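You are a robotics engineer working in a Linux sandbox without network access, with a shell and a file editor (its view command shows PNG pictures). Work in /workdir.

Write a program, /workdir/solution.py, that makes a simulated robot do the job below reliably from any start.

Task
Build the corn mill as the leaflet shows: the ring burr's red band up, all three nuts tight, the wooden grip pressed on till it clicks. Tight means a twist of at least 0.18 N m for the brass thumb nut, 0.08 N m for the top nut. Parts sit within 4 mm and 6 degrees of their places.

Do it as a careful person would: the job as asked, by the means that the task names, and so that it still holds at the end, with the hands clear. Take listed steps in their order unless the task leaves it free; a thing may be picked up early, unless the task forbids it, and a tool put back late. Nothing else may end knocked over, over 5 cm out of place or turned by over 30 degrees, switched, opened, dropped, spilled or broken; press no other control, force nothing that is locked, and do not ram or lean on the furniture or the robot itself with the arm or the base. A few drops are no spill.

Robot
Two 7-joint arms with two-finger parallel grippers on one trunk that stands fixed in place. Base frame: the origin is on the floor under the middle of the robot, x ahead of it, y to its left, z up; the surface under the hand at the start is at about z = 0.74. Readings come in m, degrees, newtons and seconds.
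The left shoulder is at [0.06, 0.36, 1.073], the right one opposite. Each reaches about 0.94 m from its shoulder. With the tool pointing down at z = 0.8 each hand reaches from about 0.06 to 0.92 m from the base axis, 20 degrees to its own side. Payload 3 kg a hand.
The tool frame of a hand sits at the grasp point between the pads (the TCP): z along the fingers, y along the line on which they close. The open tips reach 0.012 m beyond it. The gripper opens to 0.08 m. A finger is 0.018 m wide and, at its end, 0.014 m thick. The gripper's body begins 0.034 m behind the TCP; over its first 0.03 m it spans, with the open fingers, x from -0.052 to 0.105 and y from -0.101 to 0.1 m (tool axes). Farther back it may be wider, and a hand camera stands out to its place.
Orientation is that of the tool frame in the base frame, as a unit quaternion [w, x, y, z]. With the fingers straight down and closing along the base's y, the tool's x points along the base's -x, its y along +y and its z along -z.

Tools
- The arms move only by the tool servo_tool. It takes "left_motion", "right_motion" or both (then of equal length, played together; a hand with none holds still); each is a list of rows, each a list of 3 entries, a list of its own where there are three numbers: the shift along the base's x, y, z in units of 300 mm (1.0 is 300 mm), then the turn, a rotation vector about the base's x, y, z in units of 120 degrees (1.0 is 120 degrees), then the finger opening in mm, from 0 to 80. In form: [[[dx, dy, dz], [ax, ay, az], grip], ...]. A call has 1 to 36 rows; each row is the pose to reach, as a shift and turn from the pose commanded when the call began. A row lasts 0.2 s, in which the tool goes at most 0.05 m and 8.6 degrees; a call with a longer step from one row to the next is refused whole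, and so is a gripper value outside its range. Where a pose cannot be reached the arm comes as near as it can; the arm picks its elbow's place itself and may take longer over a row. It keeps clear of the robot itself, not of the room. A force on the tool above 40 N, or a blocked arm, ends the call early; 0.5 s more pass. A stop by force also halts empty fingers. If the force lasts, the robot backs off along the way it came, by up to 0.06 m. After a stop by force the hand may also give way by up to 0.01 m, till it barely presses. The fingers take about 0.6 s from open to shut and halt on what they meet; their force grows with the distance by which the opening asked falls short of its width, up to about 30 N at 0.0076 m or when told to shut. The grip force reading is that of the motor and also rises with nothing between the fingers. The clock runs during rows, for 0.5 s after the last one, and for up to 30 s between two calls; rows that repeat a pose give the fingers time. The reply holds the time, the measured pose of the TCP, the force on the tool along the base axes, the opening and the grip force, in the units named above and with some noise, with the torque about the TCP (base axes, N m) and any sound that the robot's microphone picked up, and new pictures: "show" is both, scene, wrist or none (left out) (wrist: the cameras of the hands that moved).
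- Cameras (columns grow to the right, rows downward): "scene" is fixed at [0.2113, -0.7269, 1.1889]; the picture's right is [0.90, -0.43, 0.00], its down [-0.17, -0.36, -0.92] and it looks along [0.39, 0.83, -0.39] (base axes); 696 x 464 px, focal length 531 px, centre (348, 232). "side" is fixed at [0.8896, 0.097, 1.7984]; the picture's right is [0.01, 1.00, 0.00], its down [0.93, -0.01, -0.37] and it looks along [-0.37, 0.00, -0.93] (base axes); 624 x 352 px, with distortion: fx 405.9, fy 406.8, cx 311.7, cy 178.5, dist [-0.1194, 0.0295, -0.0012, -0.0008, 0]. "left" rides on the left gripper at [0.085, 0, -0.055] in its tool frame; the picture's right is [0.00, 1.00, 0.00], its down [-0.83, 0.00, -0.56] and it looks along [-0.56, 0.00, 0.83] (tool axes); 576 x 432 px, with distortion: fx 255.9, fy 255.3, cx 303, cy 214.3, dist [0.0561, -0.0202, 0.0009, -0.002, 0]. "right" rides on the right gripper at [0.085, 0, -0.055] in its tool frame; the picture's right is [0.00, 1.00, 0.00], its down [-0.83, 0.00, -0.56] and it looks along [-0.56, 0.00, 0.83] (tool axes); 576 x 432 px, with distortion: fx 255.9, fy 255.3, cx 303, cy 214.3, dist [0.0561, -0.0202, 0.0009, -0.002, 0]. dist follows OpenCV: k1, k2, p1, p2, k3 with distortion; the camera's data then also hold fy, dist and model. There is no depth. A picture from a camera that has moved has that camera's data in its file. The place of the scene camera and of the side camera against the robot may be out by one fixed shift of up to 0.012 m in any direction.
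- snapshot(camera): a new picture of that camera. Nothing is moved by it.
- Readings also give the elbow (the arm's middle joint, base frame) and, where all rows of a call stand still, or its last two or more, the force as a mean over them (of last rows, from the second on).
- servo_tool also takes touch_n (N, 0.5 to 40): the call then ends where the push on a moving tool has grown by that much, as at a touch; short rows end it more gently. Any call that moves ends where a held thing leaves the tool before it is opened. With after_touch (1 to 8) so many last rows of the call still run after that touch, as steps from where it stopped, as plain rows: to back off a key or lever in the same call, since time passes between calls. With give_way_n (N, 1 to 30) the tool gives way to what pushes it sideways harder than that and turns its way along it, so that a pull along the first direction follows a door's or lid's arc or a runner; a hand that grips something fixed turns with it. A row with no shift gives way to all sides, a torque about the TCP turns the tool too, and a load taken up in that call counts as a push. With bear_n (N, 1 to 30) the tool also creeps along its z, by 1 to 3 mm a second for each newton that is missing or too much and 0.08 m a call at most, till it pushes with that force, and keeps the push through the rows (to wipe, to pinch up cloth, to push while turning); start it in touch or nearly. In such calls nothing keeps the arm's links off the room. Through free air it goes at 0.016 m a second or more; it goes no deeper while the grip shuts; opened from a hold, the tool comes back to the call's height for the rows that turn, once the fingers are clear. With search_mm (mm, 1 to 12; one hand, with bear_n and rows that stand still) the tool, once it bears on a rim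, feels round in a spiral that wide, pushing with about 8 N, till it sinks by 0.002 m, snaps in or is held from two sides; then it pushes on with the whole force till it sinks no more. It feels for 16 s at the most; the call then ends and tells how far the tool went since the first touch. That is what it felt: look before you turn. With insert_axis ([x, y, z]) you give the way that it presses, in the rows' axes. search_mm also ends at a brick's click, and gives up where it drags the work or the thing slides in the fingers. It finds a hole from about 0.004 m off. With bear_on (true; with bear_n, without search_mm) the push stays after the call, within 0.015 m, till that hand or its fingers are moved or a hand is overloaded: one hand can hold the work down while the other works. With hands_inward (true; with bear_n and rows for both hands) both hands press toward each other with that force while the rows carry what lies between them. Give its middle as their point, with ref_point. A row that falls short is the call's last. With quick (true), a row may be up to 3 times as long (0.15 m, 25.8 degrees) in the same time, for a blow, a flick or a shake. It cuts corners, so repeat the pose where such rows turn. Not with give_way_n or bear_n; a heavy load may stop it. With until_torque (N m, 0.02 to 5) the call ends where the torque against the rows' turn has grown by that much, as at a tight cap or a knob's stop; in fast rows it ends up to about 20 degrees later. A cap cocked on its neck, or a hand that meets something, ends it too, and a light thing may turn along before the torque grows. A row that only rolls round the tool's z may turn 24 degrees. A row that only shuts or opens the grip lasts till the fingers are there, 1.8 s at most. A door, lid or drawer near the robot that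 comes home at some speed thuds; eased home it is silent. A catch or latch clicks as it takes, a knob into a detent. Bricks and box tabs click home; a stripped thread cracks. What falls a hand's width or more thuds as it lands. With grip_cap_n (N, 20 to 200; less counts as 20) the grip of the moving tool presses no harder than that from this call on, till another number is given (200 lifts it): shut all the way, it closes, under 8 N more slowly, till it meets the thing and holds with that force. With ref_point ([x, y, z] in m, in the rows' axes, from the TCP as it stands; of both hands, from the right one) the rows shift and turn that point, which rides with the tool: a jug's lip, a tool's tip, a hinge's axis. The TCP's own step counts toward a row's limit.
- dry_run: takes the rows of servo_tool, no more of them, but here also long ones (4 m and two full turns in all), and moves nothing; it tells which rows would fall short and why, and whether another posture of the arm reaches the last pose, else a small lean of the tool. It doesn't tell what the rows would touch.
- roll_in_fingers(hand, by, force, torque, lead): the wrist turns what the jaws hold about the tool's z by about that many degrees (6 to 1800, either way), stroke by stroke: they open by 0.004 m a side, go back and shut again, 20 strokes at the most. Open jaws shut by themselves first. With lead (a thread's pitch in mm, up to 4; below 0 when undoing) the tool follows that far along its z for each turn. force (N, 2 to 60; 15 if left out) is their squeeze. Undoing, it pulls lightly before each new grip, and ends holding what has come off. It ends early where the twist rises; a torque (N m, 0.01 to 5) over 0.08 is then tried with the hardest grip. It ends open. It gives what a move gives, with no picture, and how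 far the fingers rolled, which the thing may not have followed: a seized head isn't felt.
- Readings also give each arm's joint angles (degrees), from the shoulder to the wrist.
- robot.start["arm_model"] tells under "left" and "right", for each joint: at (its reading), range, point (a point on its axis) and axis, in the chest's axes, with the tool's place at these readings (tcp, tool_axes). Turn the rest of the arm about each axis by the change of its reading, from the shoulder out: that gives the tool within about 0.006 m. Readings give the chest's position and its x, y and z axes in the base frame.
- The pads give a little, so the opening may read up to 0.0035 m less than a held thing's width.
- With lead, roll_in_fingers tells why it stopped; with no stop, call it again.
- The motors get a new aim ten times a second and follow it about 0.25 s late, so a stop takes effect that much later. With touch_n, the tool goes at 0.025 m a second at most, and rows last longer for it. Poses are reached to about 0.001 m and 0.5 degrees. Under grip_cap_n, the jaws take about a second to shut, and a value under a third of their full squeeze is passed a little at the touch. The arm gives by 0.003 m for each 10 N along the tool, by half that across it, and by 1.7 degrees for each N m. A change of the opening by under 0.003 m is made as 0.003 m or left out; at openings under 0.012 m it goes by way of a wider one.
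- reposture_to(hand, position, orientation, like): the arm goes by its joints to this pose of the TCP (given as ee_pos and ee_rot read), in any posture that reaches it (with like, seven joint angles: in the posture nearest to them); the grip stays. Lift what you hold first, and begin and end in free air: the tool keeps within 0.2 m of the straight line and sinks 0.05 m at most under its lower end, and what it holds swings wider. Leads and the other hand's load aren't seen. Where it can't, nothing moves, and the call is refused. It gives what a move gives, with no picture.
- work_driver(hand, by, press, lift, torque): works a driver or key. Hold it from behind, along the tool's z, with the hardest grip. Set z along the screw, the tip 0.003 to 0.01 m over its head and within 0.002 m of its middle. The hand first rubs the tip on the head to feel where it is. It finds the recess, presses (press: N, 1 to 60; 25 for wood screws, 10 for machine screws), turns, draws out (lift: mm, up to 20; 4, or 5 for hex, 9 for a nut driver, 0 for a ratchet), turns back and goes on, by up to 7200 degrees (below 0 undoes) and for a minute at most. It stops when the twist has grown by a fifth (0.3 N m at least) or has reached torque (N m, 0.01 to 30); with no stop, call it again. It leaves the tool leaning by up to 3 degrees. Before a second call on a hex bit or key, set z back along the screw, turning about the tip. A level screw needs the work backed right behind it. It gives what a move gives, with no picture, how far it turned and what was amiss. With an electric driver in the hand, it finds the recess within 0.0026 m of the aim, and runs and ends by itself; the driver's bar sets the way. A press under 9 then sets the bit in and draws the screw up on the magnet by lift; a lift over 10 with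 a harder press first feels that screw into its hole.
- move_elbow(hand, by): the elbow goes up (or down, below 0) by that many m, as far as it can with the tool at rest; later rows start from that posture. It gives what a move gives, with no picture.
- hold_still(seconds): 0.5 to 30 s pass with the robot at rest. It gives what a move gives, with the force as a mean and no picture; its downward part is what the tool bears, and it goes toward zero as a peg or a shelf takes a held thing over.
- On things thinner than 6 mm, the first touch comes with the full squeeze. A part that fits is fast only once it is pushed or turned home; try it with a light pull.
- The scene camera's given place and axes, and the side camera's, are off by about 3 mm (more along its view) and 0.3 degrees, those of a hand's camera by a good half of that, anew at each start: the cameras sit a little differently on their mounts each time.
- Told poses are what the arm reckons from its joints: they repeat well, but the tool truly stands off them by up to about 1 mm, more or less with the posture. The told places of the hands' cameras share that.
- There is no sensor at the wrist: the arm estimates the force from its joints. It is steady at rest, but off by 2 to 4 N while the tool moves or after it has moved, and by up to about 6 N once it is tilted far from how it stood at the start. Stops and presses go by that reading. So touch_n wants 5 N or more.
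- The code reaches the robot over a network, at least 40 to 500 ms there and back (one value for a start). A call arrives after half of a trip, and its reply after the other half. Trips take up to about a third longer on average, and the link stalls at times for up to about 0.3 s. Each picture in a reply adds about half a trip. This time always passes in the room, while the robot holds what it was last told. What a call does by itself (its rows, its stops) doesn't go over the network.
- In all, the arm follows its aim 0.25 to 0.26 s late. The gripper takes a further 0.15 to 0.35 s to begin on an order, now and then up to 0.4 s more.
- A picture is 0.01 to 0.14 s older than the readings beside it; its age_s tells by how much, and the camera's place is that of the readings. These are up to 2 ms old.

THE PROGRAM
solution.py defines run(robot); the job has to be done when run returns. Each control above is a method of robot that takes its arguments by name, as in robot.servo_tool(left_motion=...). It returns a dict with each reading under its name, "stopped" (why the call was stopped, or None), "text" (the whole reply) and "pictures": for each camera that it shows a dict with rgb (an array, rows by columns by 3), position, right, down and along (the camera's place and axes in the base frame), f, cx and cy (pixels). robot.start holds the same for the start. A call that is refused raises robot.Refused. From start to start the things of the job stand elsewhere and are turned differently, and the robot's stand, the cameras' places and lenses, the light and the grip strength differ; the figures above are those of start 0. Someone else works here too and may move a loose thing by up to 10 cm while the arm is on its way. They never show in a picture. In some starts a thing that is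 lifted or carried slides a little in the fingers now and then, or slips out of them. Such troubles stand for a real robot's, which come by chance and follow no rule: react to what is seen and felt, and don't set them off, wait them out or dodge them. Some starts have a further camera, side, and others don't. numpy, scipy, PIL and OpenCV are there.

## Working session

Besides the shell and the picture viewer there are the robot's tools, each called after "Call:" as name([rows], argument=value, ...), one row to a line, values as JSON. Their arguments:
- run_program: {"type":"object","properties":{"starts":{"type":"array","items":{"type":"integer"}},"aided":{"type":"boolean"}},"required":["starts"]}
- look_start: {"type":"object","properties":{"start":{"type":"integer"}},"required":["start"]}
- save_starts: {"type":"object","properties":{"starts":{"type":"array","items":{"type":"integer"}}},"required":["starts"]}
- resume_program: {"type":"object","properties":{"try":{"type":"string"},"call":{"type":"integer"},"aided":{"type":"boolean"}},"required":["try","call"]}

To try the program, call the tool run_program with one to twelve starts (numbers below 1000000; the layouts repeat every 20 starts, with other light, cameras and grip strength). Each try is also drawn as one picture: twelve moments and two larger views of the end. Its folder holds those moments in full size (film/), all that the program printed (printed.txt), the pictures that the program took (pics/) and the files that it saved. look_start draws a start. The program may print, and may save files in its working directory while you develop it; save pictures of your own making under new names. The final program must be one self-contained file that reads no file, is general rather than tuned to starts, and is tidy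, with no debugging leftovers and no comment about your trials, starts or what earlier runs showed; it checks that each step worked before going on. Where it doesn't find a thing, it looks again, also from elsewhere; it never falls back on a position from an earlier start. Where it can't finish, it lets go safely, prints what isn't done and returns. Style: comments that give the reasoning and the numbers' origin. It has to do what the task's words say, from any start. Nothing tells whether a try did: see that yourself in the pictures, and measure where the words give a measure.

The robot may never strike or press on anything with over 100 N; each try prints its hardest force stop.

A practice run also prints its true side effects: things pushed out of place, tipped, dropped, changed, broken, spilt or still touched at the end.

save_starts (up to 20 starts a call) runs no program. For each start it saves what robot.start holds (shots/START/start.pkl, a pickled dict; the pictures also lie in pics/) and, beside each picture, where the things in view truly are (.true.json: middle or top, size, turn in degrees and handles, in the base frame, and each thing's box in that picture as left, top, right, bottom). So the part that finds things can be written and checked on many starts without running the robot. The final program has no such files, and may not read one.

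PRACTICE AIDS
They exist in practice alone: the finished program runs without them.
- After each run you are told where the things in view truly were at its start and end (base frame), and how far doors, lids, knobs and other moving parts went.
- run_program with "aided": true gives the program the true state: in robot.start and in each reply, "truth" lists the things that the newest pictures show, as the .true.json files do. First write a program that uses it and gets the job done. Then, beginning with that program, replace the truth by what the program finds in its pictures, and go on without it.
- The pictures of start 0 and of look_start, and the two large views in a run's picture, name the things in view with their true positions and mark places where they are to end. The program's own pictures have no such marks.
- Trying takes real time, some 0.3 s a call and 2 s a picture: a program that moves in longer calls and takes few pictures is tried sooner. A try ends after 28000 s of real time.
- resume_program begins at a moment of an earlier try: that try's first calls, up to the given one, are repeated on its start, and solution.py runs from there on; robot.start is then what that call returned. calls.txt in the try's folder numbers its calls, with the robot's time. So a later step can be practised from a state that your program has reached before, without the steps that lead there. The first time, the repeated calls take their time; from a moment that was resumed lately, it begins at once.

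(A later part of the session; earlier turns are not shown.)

```bash
cd /workdir; cat src/g_porter.py
```

```text
# ---------------------------------------------------------------- finding, taking and putting down loose parts

@dataclass(eq=False)
class Hold:
    """A way to take a part."""
    width: float  # what the opening then reads, mm
    tool: np.ndarray  # the tool's pose in the part's axes
    cost: float = 0.0
    spare: float = 0.0  # how much wider than usual the fingers open, mm

    @property
    def opening(self):
        """For the way down to the part. Fingers that only press on it are shut all along."""
        return self.width and self.width + 14 + self.spare

    @property
    def release(self):
        return self.width + 8 + self.spare


@dataclass
class Plan:
    cost: float
    hold: Hold
    pick: Option
    place: Option = None


HOVER, NEAR = 60, 28  # mm over the hold: from where the hand looks at a part before it takes it
ABOVE_MILL = TABLE + 215 * MM  # the spindle's top is at 193 mm
FINGERS_ABOVE_MILL = ABOVE_MILL + 15 * MM  # for the TCP
IN_STAND = shift(z=6)  # the spindle's pose in its block


def cheapest(plans):
    return min(plans, key=lambda plan: plan.cost, default=None)


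def passes(part, pose, tool, opening):
    """Can the open hand go straight down to a part, or up from it?"""
    return all(apart(hand_shape(round(opening)), raised(tool, height), part.shape, pose) > 1 * MM
               for height in (0, 8, 16, 25, 40))


def landings(part, offset):
    """The poses over the base's origin in which a part that is held so can be let go, the most upright first.

    The hand tilts by 75 degrees at most. Where it would touch the table, the part falls the last mm.
    """
    upright = 0 if abs(offset[1, 2]) > 0.7 else math.degrees(math.atan2(offset[0, 2], -offset[2, 2]))
    for tilt in np.linspace(np.clip(upright, -75, 75), np.clip(upright - math.copysign(90, upright), -75, 75), 19):
        pose = part.shape.laid(hand_down(0, tilt) @ offset, np.zeros(2))
        fall = max(0.0, 2 * MM - hand_shape(80).height(pose @ inverse(offset)))
        if fall < 9 * MM:
            yield moved(pose, UP * fall)


def turning_holds(part):
    """Holds on a part that has fallen over, those first that leave it most upright.

    The fingers close along the level line across its axis, so that it rises as the hand tilts the other way. Where
    there is no room for that, they take a short part by its ends, just to bring it into the open.
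    """
    pose, shape, holds = part.pose, part.shape, []
    bearing, steep = math.degrees(math.atan2(pose[1, 2], pose[0, 2])), abs(pose[2, 2])
    grasps = [(width, apply(pose, UP * z * MM) + y * MM * turn("z", bearing + side)[:3, 1], side)
              for width, y, z in part.waists for side in range(0, 360, 30 if steep > 0.99 else 180)]
    if steep < 0.35 and shape.high[2] < 40 * MM:
        near_top = apply(pose, shape.middle) + UP * (shape.high[0] - 8 * MM)
        grasps += [(shape.high[2] / MM, near_top, side) for side in (90, 270)]
    for (width, place, side), tilt in product(grasps, range(-60, 61, 10)):
        tool = moved(hand_down(bearing + side, tilt), place)
        rise = max(0.0, 2 - hand_shape(80).height(tool) / MM)  # up to 13 mm, the pads still reach the part's axis
        hold = Hold(width, inverse(pose) @ raised(tool, rise))
        landing = next(landings(part, inverse(hold.tool)), None)
        if rise < 13 and landing is not None and passes(part, pose, pose @ hold.tool, hold.opening) and passes(
                part, landing, landing @ hold.tool, hold.release):
            tilted = 2 + 2 * (landing @ hold.tool)[2, 2]  # 0 for a hand that ends upright, 2 for a level one
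            hold.cost = lean_of(landing) / 5 + (rise + part.shape.height(landing) / MM) / 3 + tilted
            holds.append(hold)
    return sorted(holds, key=lambda hold: hold.cost)


def rakes(part, ahead):
    """Places for the shut fingers close behind a part that has fallen over, to push it ahead over the table."""
    pose, bearing = part.pose, math.degrees(math.atan2(ahead[1], ahead[0]))
    for yaw, tilt in product(range(0, 360, 90), (0, 25, 50, -20)):
        tool = moved(hand_down(bearing + yaw, tilt), apply(pose, part.shape.middle))
        tool = raised(tool, 2.5 - hand_shape(0).height(tool) / MM)
        starts = (moved(tool, -back * MM * ahead) for back in range(12, 100, 3))
        if (start := next((each for each in starts if passes(part, pose, each, 0)), None)) is not None:
            yield Hold(0, inverse(pose) @ moved(start, -3 * MM * ahead), cost=abs(tilt) / 25)


class Porter:
    def __init__(self, robot, things, mill):
        readings = dict(robot.start)
        self.robot, self.things, self.mill = robot, things, mill
        self.arms = [Arm(robot, side, readings) for side in ("left", "right")]
        self.eyes = Eyes(robot, self.arms, things)
        self.planner = Planner(self.arms, things, mill)
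        self.tries = Counter()  # how often an arm or a hold has been tried in this step
        self.last_sides = np.zeros((2, 3))  # the tool's y in the last two views
        self.slid = Counter()  # how often a hand has slid each thing over the table

    # -------- looking

    def survey(self, leaflet, wall):
        """Each hand looks at its half of the table twice, from well above the leaflet's top (0.27 m)."""
        views = {arm: [] for arm in self.arms}
        for x, y, z, tilt in ((0.45, 0.28, 1.18, 40), (0.56, 0.22, 1.20, 15)):  # the camera's place
            for arm, sign in zip(self.arms, (1, -1)):
                arm.set_grip(80)
                tool = moved(hand_down(0, tilt), [x, y * sign, z]) @ shift(*-self.eyes.mounts[arm][:3, 3] / MM)
                self.planner.hop(arm, arm.kinematics.easiest(tool))
            for arm in self.arms:
                views[arm].append((self.eyes.shoot(arm), arm.pose))
        for arm in self.arms:
            self.eyes.calibrate(arm, [self.robot.start["pictures"][arm.side]] + [shot for shot, _ in views[arm]])
        pictures = [self.eyes.develop(arm, *view) for arm in self.arms for view in views[arm]]
        bare, viewed = map_table(pictures)
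        self.eyes.table = find_table(bare, viewed)
        wall.pose = on_table(self.eyes.table[1, 0], 0)
        leaflet.pose = self.eyes.measure(leaflet, find_leaflet(bare, self.eyes.table), pictures, 9, (-1.5, 0, 1.5)).pose
        wall.lost = leaflet.lost = False
        self.eyes.search(self.missing(), pictures)

    def missing(self):
        return [thing for thing in self.things if thing.lost and thing.tint]

    def view(self, point, distance, tilts=(30, 10)):
        """A picture of a point, from a side that a hand gets to well and hasn't just looked from; else None."""
        ahead = apply(self.eyes.mounts[self.arms[0]], np.array([0, 0, distance]))
        hands = [hand_down(yaw, tilt) for yaw in range(0, 360, 45) for tilt in tilts]
        tools = [moved(hand, point - apply(hand, ahead)) for hand in hands]
        sides = np.array([hand[:3, 1] for hand in hands])
        stale = 2 * (sides @ self.last_sides.T).max(1)
        options = self.planner.options(self.arms, [[raised(tool, HOVER), tool] for tool in tools], 80)
        for option in sorted(options, key=lambda option: option.cost + stale[option.number])[:4]:
            with suppress(NoWay):
                self.planner.start(option)
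                option.arm.set_grip(80)
                option.arm.advance(option.way[-1], 10)
                self.last_sides = np.array([self.last_sides[1], sides[option.number]])
                return self.eyes.look(option.arm)
        return None

    def seek_in_stand(self, part):
        """The spindle may have slid back into its block."""
        last = part.pose
        self.find(part.stand)
        part.ride_on(part.stand)
        part.offset = IN_STAND
        picture = self.view(apply(part.pose, part.shape.middle), 0.25, (10, -10))
        if not (picture and self.locate(part, picture)):
            part.pose = last
            part.lose()

    def seek_fallen(self, part, picture):
        """Looks closely, from three sides, at what might be a fallen part in a picture."""
        for spot in self.eyes.spots(part, [picture])[:4]:
            close = [self.view(spot, 0.18 + part.shape.radius, (10, -10)) for _ in range(3 * part.lost)]
            if any(close):
                self.eyes.examine(part, spot, [*filter(None, close), picture])

    def find(self, thing):
        """Looks for a lost thing where it was last, and then all over the table."""
        if thing.lost and thing.stand:
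            self.seek_in_stand(thing)
        low, high = self.eyes.table
        places = [np.array([x, y, TABLE]) for x in (low[0] + 0.18, high[0] - 0.25)
                  for y in np.linspace(low[1] + 0.15, high[1] - 0.15, 4)]
        if thing.pose is not None:
            last = np.r_[thing.pose[:2, 3], TABLE]
            places = [last] + sorted(places, key=lambda place: np.linalg.norm(place - last))
        for place in places:
            picture = self.view(place, 0.36) if thing.lost else None
            if picture:
                self.eyes.search(self.missing(), [picture])
                if thing.lost and thing.fell:
                    self.seek_fallen(thing, picture)
        if thing.lost:
            thing.fell = bool(thing.waists)  # the next search reckons with that, too
            raise Trouble(f"the {thing.name} is nowhere to be seen")

    def locate(self, part, picture):
        """Measures a part and what it stands on, and tells whether they are there."""
        if part.root is self.mill:
            self.eyes.measure_mill(self.mill, picture)
        else:
            self.eyes.confirm(part.root, picture)
        if part.root.lost:
            return False
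        return part.root is not part.stand or self.eyes.measure_pin(part, picture)

    # -------- choosing an arm, a hold and a way

    def movable(self, *but):
        """The things on the table that a hand can move out of the way."""
        roots = [thing.root for thing in self.planner.standing() if thing.holds]
        return [root for root in roots if not root.lost and root not in [self.mill, *(thing.root for thing in but)]]

    def picks(self, part, hold, arms, onward=lambda tool: [], waiting=(), load=None):
        """Plans to get down to a part. `onward` gives the poses that the hand has to go on to from there."""
        tools = [part.pose @ twist @ hold.tool for twist in part.turns[:1 if part.fell else None]]
        ways = [[raised(tool, HOVER), raised(tool, NEAR), tool, *onward(tool)] for tool in tools]
        options = self.planner.options(arms, ways, hold.opening, load, [part], self.movable(part, *waiting))
        return [Plan(option.cost + hold.cost + self.tries[option.arm, hold] ** 2 + self.tries[option.arm],
                     hold, option) for option in options]

    def plan_carry(self, part, way, twists):
        """The best arm and hold to pick a part up and to take it along a way, twisted about its axis as suits."""
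        plans = []
        for hold in sorted(part.holds, key=lambda hold: hold.cost):
            if plans and cheapest(plans).cost < hold.cost + 1.5:
                break
            ways = [[pose @ twist @ hold.tool for pose in way] for twist in twists]
            places = self.planner.options(self.arms, ways, hold.release, (part.shape, inverse(hold.tool)), [part],
                                          self.movable(part))
            for plan in self.picks(part, hold, {place.arm for place in places}) if places else ():
                place = next(place for place in places if place.arm is plan.pick.arm)
                plans.append(Plan(plan.cost + place.cost, hold, plan.pick, place))
        return cheapest(plans)

    def plan_slide(self, part, spots, waiting=()):
        """The best way to slide a part straight to one of some spots, which are given best first."""
        holds = [hold for hold in part.slides if self.picks(part, hold, self.arms, waiting=waiting)]
        middle, ignore, plans = apply(part.pose, part.shape.middle), [part, *self.movable()], []
        enough = min(3 * MM, self.planner.room(part.shape, part.pose, ignore) - 2 * MM)  # it may lean on something
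        for spot in spots if holds or part.fell else ():
            offset = np.r_[spot - middle[:2], 0]
            path = [moved(part.pose, share * offset) for share in np.linspace(0, 1, 12)]
            if min(self.planner.room(part.shape, pose, ignore) for pose in path) > enough:
                for hold in rakes(part, unit(offset)) if part.fell else holds:
                    plans += self.picks(part, hold, self.arms, lambda tool: [moved(tool, offset)], waiting,
                                        None if part.fell else (part.shape, inverse(hold.tool)))
            if plans and (cheapest(plans).cost < 10 or len(plans) > 40):
                break
        return cheapest(plans)

    def free_spots(self, part, keep_clear, toll=0.15):
        """Places on the table for a part's middle, the best first: roomy, near, and well within both arms' reach.

        `toll` is how much room a longer way has to gain.
        """
        low, high = self.eyes.table
        points = CELLS[::4, ::4].reshape(-1, 3) + UP * 20 * MM
        placed = [(thing.shape, thing.pose) for thing in self.planner.standing([part])] + list(keep_clear)
        room = np.min([shape.distance(apply(inverse(pose), points)) for shape, pose in placed]
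                      + [*(points[:, :2] - low).T, *(high - points[:, :2]).T], 0) - part.shape.radius
        way = np.linalg.norm(points - apply(part.pose, part.shape.middle), axis=1)
        cost = (toll * way - np.minimum(room, 0.09)
                + 0.3 * np.maximum(0, np.linalg.norm((points[:, :2] - [0.55, 0]) * [2, 1], axis=1) - 0.3))
        # A part that has fallen into a corner may have to come out by way of a narrow place.
        usable = (room + part.shape.radius > 30 * MM) & (way > 40 * MM) if part.fell else room > 10 * MM
        spots = []
        for point in points[usable][np.argsort(cost[usable]), :2]:
            if all(np.linalg.norm(point - spot) > 50 * MM for spot in spots):
                spots.append(point)
        return spots

    # -------- handling

    def surround(self, part, plan):
        """Takes the open fingers down to a part, and looks twice on the way: someone may have moved things."""
        arm, hold = plan.pick.arm, plan.hold
        self.tries.update([arm, (arm, hold)])
        part.pose = planned = part.pose @ part.turns[plan.pick.number]
        arm.set_grip(hold.opening)
        self.planner.start(plan.pick)
        for height in (NEAR, 4):
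            picture = self.eyes.look(arm)
            self.locate(part, picture)
            self.eyes.review(picture, part.root)
            if part.root.lost or gap(part.pose, planned) > 10 * MM:
                self.tries.subtract([arm, (arm, hold)])
                raise Trouble(f"the {part.name} isn't where it was")
            tool = part.pose @ hold.tool
            if self.planner.rate([arm.pose, tool], hold.opening - 1, ignore=[part])[0] == np.inf:
                raise Trouble(f"there is no room beside the {part.name}")
            if arm.advance(raised(tool, height), 5) > 4:
                raise Trouble(f"the hand met something on its way to the {part.name}")
        arm.move(tool, 2)

    def pinch(self, part, plan):
        """Shuts the fingers on a part; their opening tells whether they got it."""
        arm = plan.pick.arm
        self.surround(part, plan)
        arm.set_grip(0)
        if not -5 < arm.opening - plan.hold.width < 3:  # the pads give by up to 3.5 mm
            arm.set_grip(plan.hold.opening)
            if part.root is not self.mill:
                part.lose()
            raise Trouble(f"the fingers didn't get the {part.name}")
        return arm

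    def take(self, part, plan):
        """Lifts a part. A look before that tells how it sits in the fingers, as its height is still known."""
        arm = self.pinch(part, plan)
        if part.base is None:
            found = self.eyes.measure(part, part.pose, [self.eyes.look(arm)], 4)
            part.pose = found.pose if found.support > FOUND else part.pose
        lift = max(HOVER, (ABOVE_MILL - part.pose[2, 3]) / MM if part.root is self.mill else 0)
        part.ride_on(arm)
        arm.held, arm.release = part, max(plan.hold.release, part.holds[0].release)
        arm.move(raised(arm.pose, lift), 15)
        return arm

    def slide(self, part, plan):
        arm = self.pinch(part, plan)
        start = arm.pose
        arm.move(moved(start, plan.pick.way[-1][:3, 3] - plan.pick.way[-2][:3, 3]), 8, touch_n=15)
        part.pose = moved(part.pose, arm.pose[:3, 3] - start[:3, 3])
        self.slid[part] += 1
        arm.set_grip(plan.hold.opening)
        arm.move(raised(arm.pose, HOVER))
        if part.fell:
            part.lose()
        else:
            self.eyes.confirm(part, self.eyes.look(arm))

    def plan_landing(self, arm, keep_clear):
        """Where the held part goes: back into its stand, or on a free spot. Gives that stand, the pose and the way."""
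        part, spots = arm.held, self.free_spots(arm.held, keep_clear)[:12]
        attitudes = list(landings(part, part.offset))[::-1 if part.stand else 1]  # what needs a stand is laid flat
        choices = ((None, [moved(turn("z", yaw) @ landing, [*spot, 0]) for yaw in range(0, 360, 30)])
                   for landing in attitudes for spot in spots)
        if part.stand:
            choices = chain([(part.stand, [part.stand.pose @ IN_STAND @ twist for twist in part.turns])], choices)
        for stand, poses in choices:
            ways = [[raised(pose, height) @ inverse(part.offset) for height in (HOVER, 2)] for pose in poses]
            if options := self.planner.options([arm], ways, arm.release, None if stand else (part.shape, part.offset)):
                return stand, poses[options[0].number], options[0]
        raise Trouble(f"there is no place to put the {part.name} down")

    def put_down(self, arm, keep_clear=()):
        part = arm.held
        stand, pose, option = self.plan_landing(arm, keep_clear)
        self.planner.start(option)
        picture = self.eyes.look(arm)
        with suppress(Trouble):  # then it is lowered as it was taken
            self.eyes.measure_load(part, picture)
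        self.eyes.review(picture, stand)
        if stand:
            planned = stand.pose
            self.eyes.confirm(stand, picture)
            pose = stand.pose @ inverse(planned) @ pose
            if stand.lost or gap(stand.pose, planned) > 10 * MM or not arm.lower(raised(pose, -1)):
                raise Trouble(f"the {part.name} doesn't go back into its stand")
        elif self.planner.room(part.shape, pose) < 1.5 * MM:
            raise Trouble(f"the spot for the {part.name} is taken")
        stands = stand or arm.sink(raised(pose, -1)) and lean_of(pose) < 4 and part.shape.height(pose) < 3 * MM
        arm.let_go(stand)
        arm.move(raised(arm.pose, HOVER))
        if stands:
            part.pose = pose if stand else part.shape.laid(turn("z", yaw_of(pose)), apply(pose, part.shape.middle))
            self.locate(part, self.eyes.look(arm))
        else:
            part.lose()
            self.find(part)

    def plan_lift(self, part, waiting):
        plans = []
        for hold in turning_holds(part) if part.fell else sorted(part.holds, key=lambda hold: hold.cost):
            if plans and cheapest(plans).cost < hold.cost + 0.5:
                break
            plans += self.picks(part, hold, self.arms, waiting=waiting)
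        return cheapest(plans)

    def set_aside(self, part, keep_clear=(), waiting=()):
        """Moves a part to a roomy spot, and stands it up. `waiting` are the parts for whose sake that is done."""
        lift = self.plan_lift(part, waiting)
        toll = 0.9 / 3 ** self.slid[part]  # a short slide first; if that didn't help, a longer one
        plan = lift or self.plan_slide(part, self.free_spots(part, keep_clear, toll), waiting)
        if plan is None:
            part.lost |= part.fell  # perhaps it was something else that looked like it
            raise Trouble(f"no hand gets at the {part.name}")
        self.clear(plan.pick.blockers, [*keep_clear, *plan.pick.sweep], [*waiting, part])
        if lift:
            self.put_down(self.take(part, plan), keep_clear)
        else:
            self.slide(part, plan)

    def clear(self, blockers, keep_clear, waiting):
        for blocker in dict.fromkeys(blockers):
            self.set_aside(blocker, keep_clear, waiting)

    def fetch(self, part, way, twists):
        """Brings a part to the start of a way, after clearing that. Gives the arm and the part's twist on the way."""
        for _ in range(6):
            self.find(part.root)
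            plan = None if part.fell else self.plan_carry(part, way, twists)
            if plan is None:  # it can't be held as needed, as it stands or lies
                self.set_aside(part)
            elif blockers := plan.pick.blockers + plan.place.blockers:
                self.clear(blockers[:1], plan.pick.sweep + plan.place.sweep, [])
            else:
                arm = self.take(part, plan)
                self.planner.travel(arm, plan.place.joints)
                return arm, twists[plan.place.number]
        raise Trouble(f"no hand can fit the {part.name}")

    def recover(self):
        """After trouble the hands rise clear, and what they hold goes back on the table."""
        for arm in self.arms:
            if not arm.held and arm.grip == 0 and arm.opening > 1.5:
                arm.set_grip(arm.opening + 14)
            low = (ABOVE_MILL - arm.held.pose[2, 3] if arm.held else FINGERS_ABOVE_MILL - arm.pose[2, 3]) / MM
            if low > 0:
                arm.move(raised(arm.pose, low), touch_n=15)
            if arm.held:
                self.put_down(arm)
```

```bash
cd /workdir; cat src/h_job.py
```

```text
# ---------------------------------------------------------------- the job

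def hold(width, z, x=0, y=0, yaw=0, tilt=0, cost=0.0, spare=0.0):
    return Hold(width, shift(x, y, z) @ hand_down(yaw, tilt), cost, spare)


def small_part(name, shape, tint, width, z):
    """A small round part. Right beside the mill, the leaflet or the arms' columns, the hand has to lean to take it."""
    holds = [hold(width, z, tilt=tilt, cost=cost) for tilt, cost in ((0, 0), (20, 2.5), (-20, 4), (35, 4.5), (10, 5))]
    return Thing(name, shape, tint, 0, holds, waists=[(width, 0, z - 5)])


def presses(top, xs=(0,), y=0, yaws=(90,)):
    """The shut finger tips aim 2.5 mm under a part's top, which presses with 5 to 10 N: enough to slide it."""
    return [hold(0, top - 2.5 + reach, x, y, yaw, tilt, cost=abs(x) / 25 + abs(tilt) / 10)
            for x in xs for yaw in yaws for tilt, reach in ((0, 12), (-20, 14.3), (30, 14.9))]


@dataclass
class Seat:
    """Where a part goes: down along the axis of a pin. Heights are in mm, in the pin's axes."""
    pin: Thing
    entry: float  # where the part first meets the pin
    height: float  # where it comes to rest
    short: float = 0  # the hand would hit the mill on the last mm, so the part is let go this much higher
    slack: float = 3  # how far off its seat it may seem


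class Job(Porter):
    """The steps of the leaflet."""

    def __init__(self, robot):
        self.leaflet, self.wall = Thing("leaflet", LEAFLET, symmetry=360), Thing("wall", WALL)
        body = Thing("mill body", BODY, (0.34, -0.28), 360)
        self.posts = [Thing("post", POST, base=body, offset=shift(x, 0, 85)) for x in (-POST_X, POST_X)]
        # The drawer is held near its front, with the palm leaning away from the body.
        self.drawer = Thing("drawer", DRAWER, (0.27, -0.42), 360, [
            hold(55.4, 22, y=y, yaw=yaw, tilt=tilt, cost=(y - 25 + abs(abs(tilt) - 15)) / 20)
            for y in (25, 40) for yaw, tilt in ((90, -15), (-90, 15), (-90, 25), (90, -10))],
            presses(36, y=-3, yaws=(0, 180)))
        # The thin spindle can cling to a pad and lean with it by some 10 mm, so the fingers open wide for it.
        self.block = Thing("peg block", PEG_BLOCK, (0.24, -0.35), 90, slides=[hold(7.8, 121, spare=30)])  # its handle
        self.block_home = None
        # The spindle's hexagon stands square to its block, so its turn is known but for 30 degrees.
        self.spindle = Thing("spindle", SPINDLE, (0.03, -0.04), 30, [hold(7.8, 115, spare=30)],
                             waists=[(7.8, 0, z) for z in (55, 75, 38, 95, 115)], base=self.block, offset=IN_STAND)
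        # Burrs and hopper go far down the spindle. With the hand tilted, that passes between the palm and the camera.
        self.cone = Thing("cone burr", CONE, (0.01, -0.02), 0, [hold(22.1, 30, tilt=t) for t in (48, 45, 42, 0)],
                          waists=[(22.1, 0, 26)])
        self.ring = Thing("ring burr", RING, (0.03, -0.04), 0, [hold(53.5, 28, tilt=t) for t in (45, 42, 0)],
                          waists=[(53.5, 0, 18), (53.5, 0, 10)])
        self.hopper = Thing("hopper", HOPPER, (0.52, -0.45), 0,
                            [hold(3.6, 53, y=y, tilt=tilt) for y in (47.2, -47.2) for tilt in (40, 0)],
                            waists=[(3.6, 47.2, 53), (3.6, -47.2, 53), (63, 0, 2)])
        self.bridge = Thing("bridge", BRIDGE, (-0.22, -0.21), 180,
                            [hold(21.8, 14, x, cost=abs(x) / 8) for x in (0, 32, -32)], presses(12, (20, -20, 45, -45)))
        self.thumb_nuts = [small_part("thumb nut", THUMB_NUT, (0.28, -0.97), 24.7, 17) for _ in self.posts]
        self.spacer = small_part("spacer", SPACER, (0.04, -0.09), 18.2, 17)
        self.crank = Thing("crank", CRANK, (0.86, -0.13), 360, [hold(15.3, 13.5, x=32, yaw=yaw) for yaw in (0, 180)],
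                           presses(10, (32,), yaws=(90, -90)))
        self.peg = Thing("crank's peg", PEG, base=self.crank, offset=shift(CRANK_ARM))
        self.top_nut = small_part("top nut", TOP_NUT, (0.04, -0.05), 25, 19)
        self.grip = small_part("grip", GRIP, (0.26, -0.39), 26.8, 30)
        # The large and striking things are sought first.
        super().__init__(robot, [self.leaflet, self.wall, body, *self.posts, self.drawer, self.block, self.spindle,
                                 self.hopper, self.bridge, self.crank, *self.thumb_nuts, self.grip, self.ring,
                                 self.cone, self.spacer, self.top_nut], body)

    def steps(self):
        body, spindle, stack = self.mill, self.spindle, self.stack
        yield "find the parts", self.find_all
        yield "put the drawer in", self.insert_drawer
        yield "push the drawer home", self.push_drawer
        yield "put the peg block back", self.return_block
        yield "fit the spindle", partial(stack, spindle, Seat(body, 65, 50, slack=5))
        # Seen from straight above, the small cone's height shows only roughly.
        yield "fit the cone burr", partial(stack, self.cone, Seat(spindle, 143, 18, short=12, slack=12))
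        yield "fit the ring burr", partial(stack, self.ring, Seat(body, 193, 67, short=9))
        yield "fit the hopper", partial(stack, self.hopper, Seat(body, 193, 87))
        yield "fit the bridge", partial(stack, self.bridge, Seat(body, 161, 138, short=11), Seat(spindle, 143, 116))
        for nut, post in zip(self.thumb_nuts, self.posts):
            yield "put a thumb nut on", partial(stack, nut, Seat(post, 76, 71, slack=4))
            yield "tighten that thumb nut", partial(self.tighten_thumb_nut, nut)
        yield "fit the spacer", partial(stack, self.spacer, Seat(spindle, 143, 100))
        yield "fit the crank", partial(stack, self.crank, Seat(spindle, 143, 120))
        yield "put the top nut on", partial(stack, self.top_nut, Seat(spindle, 143, 136.5, slack=4))
        yield "tighten the top nut", self.tighten_top_nut
        yield "point the crank along the bridge", self.point_crank
        yield "put the grip on", partial(stack, self.grip, Seat(self.peg, 21.3, 13, slack=4))
        yield "press the grip home", self.press_grip

    def find_all(self):
        if self.wall.lost:
            self.survey(self.leaflet, self.wall)
        for thing in self.missing():
            self.find(thing)
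        self.block_home = self.block.pose

    def return_block(self):
        """If the block had to make way for the drawer, it goes back while the spindle still gives a hold."""
        for _ in range(3):
            self.find(self.block)
            if not self.slid[self.block] or gap(self.block.pose, self.block_home) < 25 * MM:
                return
            if plan := self.plan_slide(self.block, [self.block_home[:2, 3]]):
                self.clear(plan.pick.blockers, plan.pick.sweep, [self.block])
                self.slide(self.block, plan)
        raise Trouble("the peg block isn't back in its place")

    # -------- the drawer

    def drawer_at(self, y, z=14.0):
        """A pose of the drawer before or in the body. Home is at y = -58; its runners are at z = 14."""
        return self.mill.pose @ shift(0, y, z)

    def check_drawer(self, picture, y):
        """Measures the drawer, which should be in as far as y. Tells by how many mm it isn't."""
        self.eyes.measure_mill(self.mill, picture)
        self.drawer.pose = self.drawer_at(y + 4)
        found = self.eyes.measure_rise(self.drawer, picture, self.mill.pose[:3, 1] * (-140 - y) * MM)
        if found.support < FOUND:
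            raise Trouble("the drawer doesn't show in its opening")
        self.drawer.pose = found.pose
        return y - self.drawer.offset[1, 3] / MM

    def insert_drawer(self):
        """Held by its sides, the drawer goes in by 40 mm before the palm nears the body; there it lies safely."""
        drawer = self.drawer
        arm, _ = self.fetch(drawer, [self.drawer_at(-172, 70), self.drawer_at(-172), self.drawer_at(-108)], [np.eye(4)])
        picture = self.eyes.look(arm)
        self.eyes.measure_mill(self.mill, picture)
        self.eyes.review(picture, self.mill)
        for z in (15.3, 14, 16.5):  # the opening is 2.7 mm higher than the drawer
            arm.put(self.drawer_at(-164, 24), 5, touch_n=TOUCH)
            self.aim(arm, self.mill)
            arm.sink(self.drawer_at(-164, z))
            arm.advance(self.drawer_at(-115, z) @ inverse(drawer.offset))
            if gap(drawer.pose, self.drawer_at(-115, z)) < 8 * MM:
                break
            arm.put(self.drawer_at(-164, z), 5)
        else:
            raise Trouble("the drawer doesn't go into its opening")
        arm.let_go(self.mill)
        drawer.pose = self.drawer_at(-115)
        arm.move(raised(arm.pose, 45), 15)

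    def push_drawer(self):
        """The fingers push the front on both sides of the knob; they touch it with the tool 24 mm before the drawer."""
        start = self.drawer.offset[1, 3] / MM - 40
        stations = [(start, 90), (start, 38), (-80, 38)]
        hands = [hand_down(yaw, tilt) for yaw, tilt in ((90, -15), (-90, 15), (-90, 25), (90, -10))]
        options = self.planner.options(self.arms, [[self.drawer_at(*at) @ hand for at in stations] for hand in hands],
                                       30, ignore=[self.drawer])
        if not options:
            raise Trouble("no hand gets at the drawer's front")
        arm, hand = options[0].arm, hands[options[0].number]
        self.planner.start(options[0])
        arm.set_grip(30)
        self.eyes.measure_mill(self.mill, self.eyes.look(arm))
        if arm.advance(self.drawer_at(start, 38) @ hand) > 3:
            arm.move(self.drawer_at(start, 90) @ hand)
            self.check_drawer(self.eyes.look(arm), -115)
            raise Trouble("the hand met something before the drawer")
        if arm.advance(self.drawer_at(-88, 38) @ hand) < 3:  # the last mm go slowly, so that it comes home gently
            arm.move(self.drawer_at(-79, 38) @ hand, 1.5, touch_n=TOUCH)
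        arm.move(moved(arm.pose, -15 * MM * self.mill.pose[:3, 1]))
        arm.move(self.drawer_at(-110, 90) @ hand)
        self.drawer.pose = self.drawer_at(-58)
        if self.check_drawer(self.eyes.look(arm), -58) > 2.5:
            raise Trouble("the drawer isn't home")

    # -------- parts that go onto a pin

    def aim(self, arm, pin):
        """Measures the mill, the held part and the pin in one picture, so that the camera's errors cancel."""
        picture = self.eyes.look(arm)
        self.eyes.measure_mill(self.mill, picture)
        self.eyes.measure_load(arm.held, picture)
        if pin is self.peg:
            self.eyes.measure_crank(self.crank, picture)
        elif pin is not self.mill and not self.eyes.measure_pin(pin, picture):
            # The part hides the pin's top. For a look, the hand steps aside with a bar, and back with a round part.
            hand, side = hand_shape(round(arm.opening)), arm.pose[:3, 1]
            steps = [side, -side] if arm.held.symmetry else [np.cross(side, UP)]
            arm.move(max((moved(arm.pose, 25 * MM * step) for step in steps),
                         key=lambda tool: self.planner.room(hand, tool)), touch_n=TOUCH)
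            self.eyes.measure_pin(pin, self.eyes.look(arm))

    def turn_in_crank(self, arm, seat):
        """The crank's hexagon has some 15 degrees of play each way, so few tries meet the spindle's."""
        for yaw in (0, 30, 15, -15):
            axis = moved(seat.pin.pose, np.r_[(self.crank.pose - seat.pin.pose @ shift(z=131))[:2, 3], 0])
            arm.put(axis @ shift(z=132) @ turn("z", yaw), 5)
            if arm.sink(axis @ shift(z=seat.height - 1) @ turn("z", yaw)):
                arm.put(spun(self.crank.pose, -yaw, self.crank.pose[:3, 3]), 5)
                return True
            arm.move(raised(arm.pose, 2))
        return False

    def thread(self, arm, seats, twist):
        """Takes the held part from above a pin down to its seat."""
        part = arm.held
        self.aim(arm, seats[0].pin)
        for seat in seats:
            def at(height, seat=seat):
                return seat.pin.pose @ shift(z=height) @ twist

            if arm.put(at(seat.entry + 4), 5, touch_n=TOUCH + 2):
                raise Trouble(f"the {part.name} met something over the mill")
            arm.put(between(part.pose, at(seat.entry + 4), 0.5))  # the joints stick a little, and then overshoot
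            if part is self.crank:
                done = arm.lower(at(132)) and self.turn_in_crank(arm, seat)
            else:
                done = arm.lower(at(seat.height + (seat.short or -1)))
            if not done:
                raise Trouble(f"the {part.name} doesn't go down")

    def check_seat(self, arm, part, seat):
        """Sees that a part sits where it should: from where the hand is, and in doubt from other sides."""
        fits = []
        for count in range(3):
            picture = self.view(part.pose[:3, 3], 0.2, (10, -10)) if count else self.eyes.look(arm)
            if picture:
                self.eyes.measure_mill(self.mill, picture)
                self.eyes.measure_pin(self.spindle, picture)
                fits.append(self.eyes.measure_rise(part, picture, UP * (seat.entry - seat.height) * MM))
                if fits[-1].support > SEATED and fits[-1].pose[2, 3] - part.pose[2, 3] < seat.slack * MM:
                    return
        found = max(fits, key=support_of)
        if found.support < FOUND:
            part.lose()
            raise Trouble(f"the {part.name} doesn't show on the mill")
        part.pose = found.pose
        raise Trouble(f"the {part.name} hangs over its seat")

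    @staticmethod
    def retreat(arm):
        arm.move(raised(arm.pose, max(45, (FINGERS_ABOVE_MILL - arm.pose[2, 3]) / MM)), 15)

    def stack(self, part, seat, *before):
        """Fits a part onto a pin; `before` is another pin that it has to pass first."""
        seats = [*before, seat]
        way = [each.pin.pose @ shift(z=z) for each in seats for z in (each.entry + 4, each.height + each.short)]
        arm, twist = self.fetch(part, [raised(way[0], 21), *way], part.turns)
        with suppress(Slip):  # what slips out over its pin may well land on its seat
            self.thread(arm, seats, twist)
        arm.held = None
        arm.set_grip(arm.release)
        part.ride_on(seat.pin)
        part.offset = shift(z=seat.height)
        if part is self.bridge:
            part.offset = part.offset @ twist
        if part is self.crank:
            part.offset = part.offset @ turn("y", 4)  # it droops till its end lies on the thumb nut
        self.retreat(arm)
        self.check_seat(arm, part, seat)

    # -------- nuts and grip

    def reach(self, part, sweep=0):
        """Takes upright open fingers round a part on the mill, with room to roll clockwise by so many degrees."""
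        plan = cheapest(self.picks(part, part.holds[0], self.arms,
                                   lambda tool: [tool @ turn("z", roll) for roll in range(30, sweep + 1, 30)]))
        if plan is None:
            raise Trouble(f"no hand gets at the {part.name} on the mill")
        self.surround(part, plan)
        return plan.pick.arm, plan.hold

    def centre_on(self, arm, nut, hold):
        """Sees how far down a nut is, and centres the open fingers on it. Gives its height on its pin in mm."""
        picture = self.eyes.look(arm)
        self.eyes.measure_mill(self.mill, picture)
        found = self.eyes.measure_rise(nut, picture, -UP * 4 * MM)
        if found.support < FOUND:
            raise Trouble(f"the {nut.name} doesn't show between the fingers")
        nut.offset = shift(z=(inverse(nut.base.pose) @ found.pose)[2, 3] / MM)
        arm.move(moved(hand_down(yaw_of(arm.pose) + 180), found.pose[:3, 3] + UP * hold.tool[2, 3]))
        return nut.offset[2, 3] / MM

    def tighten_thumb_nut(self, nut):
        """Six turns of 1 mm take it down to the bridge. The wrist's twist is a rough reading, hence 0.25 N m."""
        arm, hold = self.reach(nut, 150)
        for _ in range(7):
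            text = arm.call("roll_in_fingers", hand=arm.side, by=720, force=30, lead=1.0, torque=0.25)["text"]
            arm.set_grip(hold.opening)
            slips_at = re.search(r"slip, at about ([\d.]+)", text)
            firm = "rose to the torque" in text or slips_at and float(slips_at[1]) > 0.2
            if self.centre_on(arm, nut, hold) < 67.5 and firm:
                nut.offset = shift(z=65)
                self.retreat(arm)
                return
        raise Trouble("the thumb nut doesn't get tight")

    @staticmethod
    def stroke(arm, degrees, press=0.0):
        """Shuts, turns the top nut clockwise and opens again, pressing it down by so many mm of the arm's give."""
        arm.set_grip(0)
        arm.nudge(-UP * press)
        arm.roll(degrees, sink=bool(press) * degrees / 360)
        arm.nudge(UP * press)
        arm.set_grip(36)
        arm.roll(-degrees)

    def hard_stroke(self, arm):
        """A stroke of 50 degrees with 25 N down and 16 N toward the mill's front, where its base is longest.

        The fingers close along the sideways push, as they couldn't hold both by friction, and lean with it. Either
        force brakes the spindle by about 0.003 N m a newton. Tells that brake's twist.
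        """
        front = -self.mill.pose[:3, 1]
        lead = (yaw_of(arm.pose) - yaw_of(self.mill.pose) - 25) % 180
        arm.roll(lead)
        arm.servo([(np.zeros(3), 3 * np.cross(UP, front))])
        free = arm.force
        arm.set_grip(0)
        arm.press(-25 * UP, free)
        arm.press(-25 * UP + 16 * front, free)
        with suppress(Trouble):  # a stop by force only leaves the brake weak
            arm.roll(50, 6, sink=1.7)  # the pads creep down the nut meanwhile
        brake = 0.003 * (arm.force - free) @ (UP - front)
        arm.press(-15 * UP, free)
        arm.press(np.zeros(3), free)
        arm.set_grip(36)
        arm.roll(-lead - 50)
        return brake

    def crank_bearing(self, arm):
        """Degrees from the mill's x to the crank. The nut hides it when it points away, so the hand rolls to see."""
        for roll in (0, 120, 240):
            arm.roll(roll)
            shows = self.eyes.measure_crank(self.crank, self.eyes.look(arm))
            arm.roll(-roll)
            if shows:
                return yaw_of(inverse(self.mill.pose) @ self.crank.pose)
        raise Trouble("the crank doesn't show on the spindle")

    def tighten_top_nut(self):
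        """The spindle turns freely, and the crank's hexagon slips under 0.08 N m; but pressed, the spindle is braked
        in its bearings. The nut is as tight as that brake is strong once it takes the crank along."""
        nut = self.top_nut
        arm, hold = self.reach(nut, 240)
        height, bearing = self.centre_on(arm, nut, hold), self.crank_bearing(arm)
        for _ in range(12):  # six turns of 1 mm take it down to the crank, at 130 mm
            for _ in range(3 if height > 133.5 else 1):
                self.stroke(arm, 240, 3.5)
            height, before, bearing = self.centre_on(arm, nut, hold), bearing, self.crank_bearing(arm)
            if abs(wrap(bearing - before)) > 30 and height < 133.5:
                break
        proofs = 0
        for _ in range(8):  # the brake's strength wavers, and the nut keeps the best of it
            brake = self.hard_stroke(arm)
            height, before, bearing = self.centre_on(arm, nut, hold), bearing, self.crank_bearing(arm)
            proofs += brake > 0.1 and wrap(before - bearing) > 15 and height < 133.5
            if proofs == 3:
                nut.offset = shift(z=130)
                return self.retreat(arm)
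        raise Trouble("the top nut doesn't get tight")

    def point_crank(self):
        """Turned on by its nut, the crank goes back over the thumb nut, which bears it when the grip is pressed on."""
        arm, hold = self.reach(self.top_nut, 240)
        for _ in range(10):
            self.centre_on(arm, self.top_nut, hold)
            bearing = self.crank_bearing(arm)
            if abs(bearing) < 2:  # 2.7 mm at the peg
                self.top_nut.offset = shift(z=130)
                return self.retreat(arm)
            left = bearing % 360
            self.stroke(arm, min(240, left - 15 if left > 40 else left))
        raise Trouble("the crank doesn't stop over the thumb nut")

    def press_grip(self):
        """It snaps on at 15 to 18 N; at 30 N the fingers would slide on it."""
        arm, hold = self.reach(self.grip)
        free, arm.clicked = arm.push, False
        arm.set_grip(0)
        for force in (22, 28):
            arm.stay(15, bear_n=force)
            if arm.clicked:
                break
        arm.unload(free)
        arm.set_grip(hold.release)
        self.retreat(arm)
        if not arm.clicked:
            raise Trouble("the grip didn't click")
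        self.grip.offset = shift(z=10)
        self.check_seat(arm, self.grip, Seat(self.peg, 21.3, 10))

    # -------- the whole

    def attempt(self, step):
        """Does a step, and after trouble tries it again. Gives the last trouble if it stays undone."""
        trouble = None
        self.tries.clear()
        for _ in range(8):
            try:
                if trouble:
                    self.recover()
                    for thing in self.things:  # no way is safe till these are found
                        if thing.pose is not None and (thing is self.mill or thing.fell):
                            self.find(thing)
                step()
                return None
            except Trouble as newest:
                trouble = newest
                print(f"Trouble: {trouble}.")
        return trouble

    def clear_hands(self):
        """Whatever went before, the hands let go and leave. A part that finds no place is lowered till it rests."""
        for _ in range(3):
            with suppress(Trouble):
                self.recover()
        for arm in self.arms:
            with suppress(Trouble):
                if arm.held:
                    arm.sink(raised(arm.held.pose, -arm.held.shape.height(arm.held.pose) / MM))
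                    arm.let_go()
                    self.retreat(arm)
                self.planner.park(arm)


def run(robot):
    job = Job(robot)
    steps = list(job.steps())
    for number, (name, step) in enumerate(steps):
        if trouble := job.attempt(step):
            print(f"Stopped, as {trouble}. Not done: {', '.join(name for name, _ in steps[number:])}.")
            break
    else:
        print("The mill is built.")
    job.clear_hands()
```

```bash
cd /workdir; cat src/d_planner.py
```

```text
# ---------------------------------------------------------------- what stands where, and ways among it

@dataclass(eq=False)
class Thing:
    name: str
    shape: Shape
    tint: tuple = None  # see Picture.tints
    symmetry: int = 0  # after how many degrees about its axis it is as before; 0 if it is round
    holds: tuple = ()  # how the hand can take it
    slides: tuple = ()  # how the hand can slide it over the table, where it can't take it
    waists: tuple = ()  # where the hand can take it once it has fallen over: (width, y, z) in mm
    base: object = None  # the thing or the arm that it rides on; None on the table
    offset: np.ndarray = None  # its pose in the axes of that

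    def __post_init__(self):
        self.lost = self.offset is None  # it has to be looked for
        self.fell = False  # it may lie any way
        self.stand = self.base  # what it is put back on; None for the table

    @property
    def pose(self):
        if self.base is None:
            return self.offset
        return None if self.base.pose is None else self.base.pose @ self.offset

    @pose.setter
    def pose(self, pose):
        self.offset = pose if self.base is None else inverse(self.base.pose) @ pose

    @property
    def root(self):
        """The lowest thing of the stack that it is in."""
        return self.base.root if isinstance(self.base, Thing) else self

    @property
    def turns(self):
        """The turns about its axis that make no difference to it."""
        return [turn("z", yaw) for yaw in range(0, 360, self.symmetry or 15)]

    @property
    def oriented(self):
        """Does a turn about the vertical make a difference to it?"""
        return bool(self.symmetry or self.fell)

    def ride_on(self, base):
        pose, self.base = self.pose, base
        self.pose, self.lost, self.fell = pose, False, False

    def lose(self):
        """It has to be sought on the table, under where it was. The flat parts land as they were held."""
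        self.offset, self.base = on_table(*self.pose[:2, 3], yaw_of(self.pose)), None
        self.lost, self.fell = True, bool(self.waists)


@dataclass
class Option:
    """A way that an arm can go."""
    cost: float
    arm: Arm
    number: int  # which of the ways that were offered
    way: list  # the tool's poses
    joints: np.ndarray  # the posture at its start
    sweep: list  # (shape, pose) of the hand and its load along it
    blockers: list  # what has to be moved first


FAR = 40 * MM  # clearances beyond this are all the same
LINK_RADIUS = 60 * MM
SELF_GAP = 29 * MM  # the robot refuses postures in which it comes nearer to itself


def apart(shape, pose, other, other_pose):
    """Distance between two shapes, up to FAR."""
    relative = inverse(other_pose) @ pose
    middle = apply(relative, shape.middle)
    if np.linalg.norm(middle - np.clip(middle, other.low, other.high)) > shape.radius + FAR:
        return FAR
    return min(other.nearest(apply(relative, shape.outline), FAR),
               shape.nearest(apply(inverse(relative), other.outline), FAR))


class Planner:
    """Clearances in the room, and travel by ways that keep them."""

    def __init__(self, arms, things, mill):
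        self.arms, self.things, self.mill = arms, things, mill

    def other(self, arm):
        return next(each for each in self.arms if each is not arm)

    def standing(self, ignore=()):
        ignore = [*ignore, *(arm.held for arm in self.arms)]
        return [t for t in self.things if t.pose is not None and t not in ignore and t.root not in ignore]

    def room(self, shape, pose, ignore=()):
        """Distance of a shape from the nearest thing."""
        return min([FAR] + [apart(shape, pose, t.shape, t.pose) for t in self.standing(ignore)])

    def link_room(self, arm, joints, parked=False):
        """For each posture: how far the links are from the table and the things, and the arm from the other one."""
        far, other = LINK_RADIUS + 2 * FAR, self.other(arm)
        tools, balls = arm.kinematics.chain(joints)[0], arm.kinematics.links(joints)
        things = [t.shape.nearest(apply(inverse(t.pose), balls), far) for t in self.standing()]
        outer = np.min([*things, balls[..., 2].min(1) - TABLE], 0) - arm.berth
        its = other.kinematics.balls(other.parking if parked else other.joints)
        in_hand = (np.vstack([its, arm.kinematics.column]) - tools[:, None, :3, 3]) @ tools[:, :3, :3]
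        inner = np.minimum(hand_shape(80).nearest(in_hand, far),
                           cdist(balls.reshape(-1, 3), its).reshape(len(balls), -1).min(1) - LINK_RADIUS)
        # The robot itself guards the gap between its arms, so a third of the room does there.
        return np.minimum(outer - LINK_RADIUS, 3 * (inner - LINK_RADIUS - SELF_GAP))

    def travel_room(self, arm, joints):
        """The least clearance of the whole arm with its load."""
        tool = arm.kinematics.chain(joints)[0][0]
        shapes = [(hand_shape(round(arm.opening)), tool)]
        shapes += [(arm.held.shape, tool @ arm.held.offset)] if arm.held else []
        return min(*self.link_room(arm, joints), *(min(self.room(shape, at), shape.height(at)) for shape, at in shapes))

    def passable(self, arm, start, end, end_rooms):
        """Can the joints turn evenly from one posture to another?

        25 mm of room are asked, except near ends that have less themselves.
        """
        path = np.linspace(start, end, 3 + int(np.abs(end - start).max() / math.radians(0.5)))
        tools = arm.kinematics.chain(path)[0]
        hand = np.array([apply(tool, corners_of(hand_shape(0))) for tool in tools])
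        steps = np.linalg.norm(np.diff(np.concatenate([hand, arm.kinematics.links(path)], 1), axis=0), axis=2).max(1)
        next_look = 0.0
        for joints, tool, covered in zip(path[1:-1], tools[1:], np.cumsum(steps)):
            if covered >= next_look:  # nothing can be met before some point of the arm has moved by the room it had
                room = self.travel_room(arm, joints)
                if room < min(25 * MM, *(0.7 * end_rooms + 0.08 * np.array([gap(tool, at) for at in tools[[0, -1]]]))):
                    return False
                next_look = covered + room
        return True

    def hops(self, arm, start, end):
        """The robot turns its joints evenly only if the tool stays near the straight line, so long ways are halved."""
        places = arm.kinematics.chain(np.linspace(start, end, 9))[0][:, :3, 3]
        bulge = np.linalg.norm(places - np.linspace(places[0], places[-1], 9), axis=1).max()
        sink = min(places[0, 2], places[-1, 2]) - places[:, 2].min()
        if bulge < 0.12 and sink < 0.03 and np.abs(end - start).max() < math.radians(200):
            return [end]
        return self.hops(arm, start, (start + end) / 2) + self.hops(arm, (start + end) / 2, end)

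    @staticmethod
    def ladder(arm, joints):
        """Postures with the tool higher and higher over its place, or as near to that as the arm gets."""
        kinematics = arm.kinematics
        pose, rungs = kinematics.chain(joints)[0][0], [joints]
        for rise in np.arange(0.05, max(0.06, TABLE + 0.45 - pose[2, 3]), 0.06):
            joints = kinematics.solve(moved(pose, UP * rise)[None], joints[None], 10)[0][0]
            rungs.append(np.clip(joints, kinematics.low + 0.08, kinematics.high - 0.08))
        return rungs

    def route(self, arm, goal):
        """The shortest free way to a posture, by the ladders over both ends and their middle, or with the arm drawn in.

        Only the links on what is so far the shortest way get checked.
        """
        start = arm.joints
        ladders = [self.ladder(arm, joints) for joints in (start, goal, (start + goal) / 2)]
        drawn_in = [np.r_[ladder[0][0], np.radians([-10, 0, 120, 0, 70]), ladder[0][6]] for ladder in ladders]
        nodes = np.array([start, goal] + [rung for ladder in ladders for rung in ladder[1:]] + drawn_in)
        rooms = np.array([self.travel_room(arm, joints) for joints in nodes])
        usable = (rooms > np.clip(0.7 * rooms[:2].min(), 0, 25 * MM)) | (np.arange(len(nodes)) < 2)
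        nodes, rooms = nodes[usable], rooms[usable]
        lengths = np.abs(nodes[:, None] - nodes).max(2) + 0.7  # each hop also takes time to start and stop
        if arm.held:  # a load is carried no higher than it has to be
            heights = arm.kinematics.chain(nodes)[0][:, 2, 3] - TABLE
            lengths += 1.5 * (heights[:, None] + heights)
        checked = set()
        while True:
            total, previous = dijkstra(lengths, indices=1, return_predecessors=True)
            if np.isinf(total[0]):
                return None
            path = [0]
            while path[-1] != 1:
                path.append(previous[path[-1]])
            for a, b in zip(path, path[1:]):
                if (a, b) not in checked and not self.passable(arm, nodes[a], nodes[b], rooms[[a, b]]):
                    lengths[a, b] = lengths[b, a] = np.inf
                    break
                checked.add((a, b))
            else:
                return [hop for a, b in zip(path, path[1:]) for hop in self.hops(arm, nodes[a], nodes[b])]

    def hop(self, arm, joints, splits=2):
        """The robot refuses a few hops that look fine from here; those are tried in halves."""
        try:
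            arm.reposture(joints)
        except NoWay:
            if not splits:
                raise
            self.hop(arm, (arm.joints + joints) / 2, splits - 1)
            self.hop(arm, joints, splits - 1)

    def travel(self, arm, goal):
        route = self.route(arm, goal)
        if route is None:
            raise NoWay(f"no free way for the {arm.side} arm")
        for joints in route:
            self.hop(arm, joints)

    def park(self, arm):
        if np.abs(arm.joints - arm.parking).max() > 0.1:
            self.travel(arm, arm.parking)

    def start(self, option):
        """Takes an arm to the start of its way, and the other one out of it."""
        self.park(self.other(option.arm))
        self.travel(option.arm, option.joints)

    def postures_along(self, arm, ways):
        """For each way of tool poses: the best posture to start it in, and what the worst moment of it then costs."""
        kinematics = arm.kinematics
        starts, costs = [], []
        # Near the shoulder a posture may serve one end of a way only, so it is sought from both ends.
        for order in (slice(None), slice(None, None, -1)):
            joints, cost = kinematics.postures(ways[:, order][:, 0])
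            poses, postures = np.tile(ways, (6, 1, 1, 1)).transpose(1, 0, 2, 3), [joints]
            for targets in poses[order][1:]:
                joints, reached = kinematics.solve(targets, postures[-1], 12)
                smooth = reached & (np.abs(joints - postures[-1]).max(1) < math.radians(40))
                cost = np.where(smooth, np.maximum(cost, kinematics.strain(joints)), np.inf)
                postures.append(joints)
            postures, alive = postures[order], cost < np.inf
            if alive.any():
                above = [kinematics.solve(shift(z=z) @ poses[0], postures[0], 6)[0] for z in (55, 130)]
                room = np.min([self.link_room(arm, each[alive], parked=True) for each in above + postures], 0)
                cost[alive] += np.where(room > 4 * MM, 8 * np.maximum(0, 1 - room / (30 * MM)) ** 2, np.inf)
            starts.append(postures[0])
            costs.append(cost)
        starts, costs = np.reshape(starts, (-1, len(ways), 7)), np.reshape(costs, (-1, len(ways)))
        return starts[costs.argmin(0), np.arange(len(ways))], costs.min(0)

    def rate(self, way, opening, load=None, ignore=(), movable=()):
        """A way's cost, sweep and blockers. Room costs nothing from 12 mm on; under 1.5 mm the way is blocked."""
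        hand = hand_shape(round(opening))
        if hand.height(way[-1]) < 1 * MM:
            return np.inf, [], []
        poses = [between(start, end, share) for start, end in pairwise(way[::-1])
                 for share in np.linspace(0, 1, 2 + int(gap(start, end) / (25 * MM)))]
        hands = [(hand, pose) for pose in poses]
        sweep = hands + ([(load[0], pose @ load[1]) for pose in poses] if load else [])
        fitting = load and (way[-1] @ load[1])[2, 3] > TABLE + 3 * MM  # then the load is meant to touch the mill
        least, blockers = FAR, []
        for thing in sorted(self.standing(ignore), key=lambda thing: thing.root in movable):
            room, pose = FAR, thing.pose
            for placed in hands if fitting and thing.root is self.mill else sweep:
                room = min(room, apart(*placed, thing.shape, pose))
                if room < 1.5 * MM:
                    break
            if thing.root in movable and room < 4 * MM:  # it may have been seen from afar only
                blockers.append(thing.root)
            elif room < 1.5 * MM:
                return np.inf, [], []
            else:
                least = min(least, room)
        return 8 * max(0.0, 1 - least / (12 * MM)) ** 2 + 15 * len(blockers), sweep, blockers

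    def options(self, arms, ways, opening, load=None, ignore=(), movable=()):
        """The ways (lists of tool poses) that an arm can go, the cheapest first. A load is (shape, pose in hand)."""
        rated = [self.rate(way, opening, load, ignore, movable) for way in ways]
        free, found = [number for number, (cost, *_) in enumerate(rated) if cost < np.inf], []
        for arm in arms if free else ():
            for number, joints, strain in zip(free, *self.postures_along(arm, np.array(ways)[free])):
                cost, sweep, blockers = rated[number]
                if strain < np.inf:
                    cost += strain + 0.1 * np.abs(joints - arm.joints).max()
                    found.append(Option(cost, arm, number, ways[number], joints, sweep, blockers))
        return sorted(found, key=lambda option: option.cost)
```

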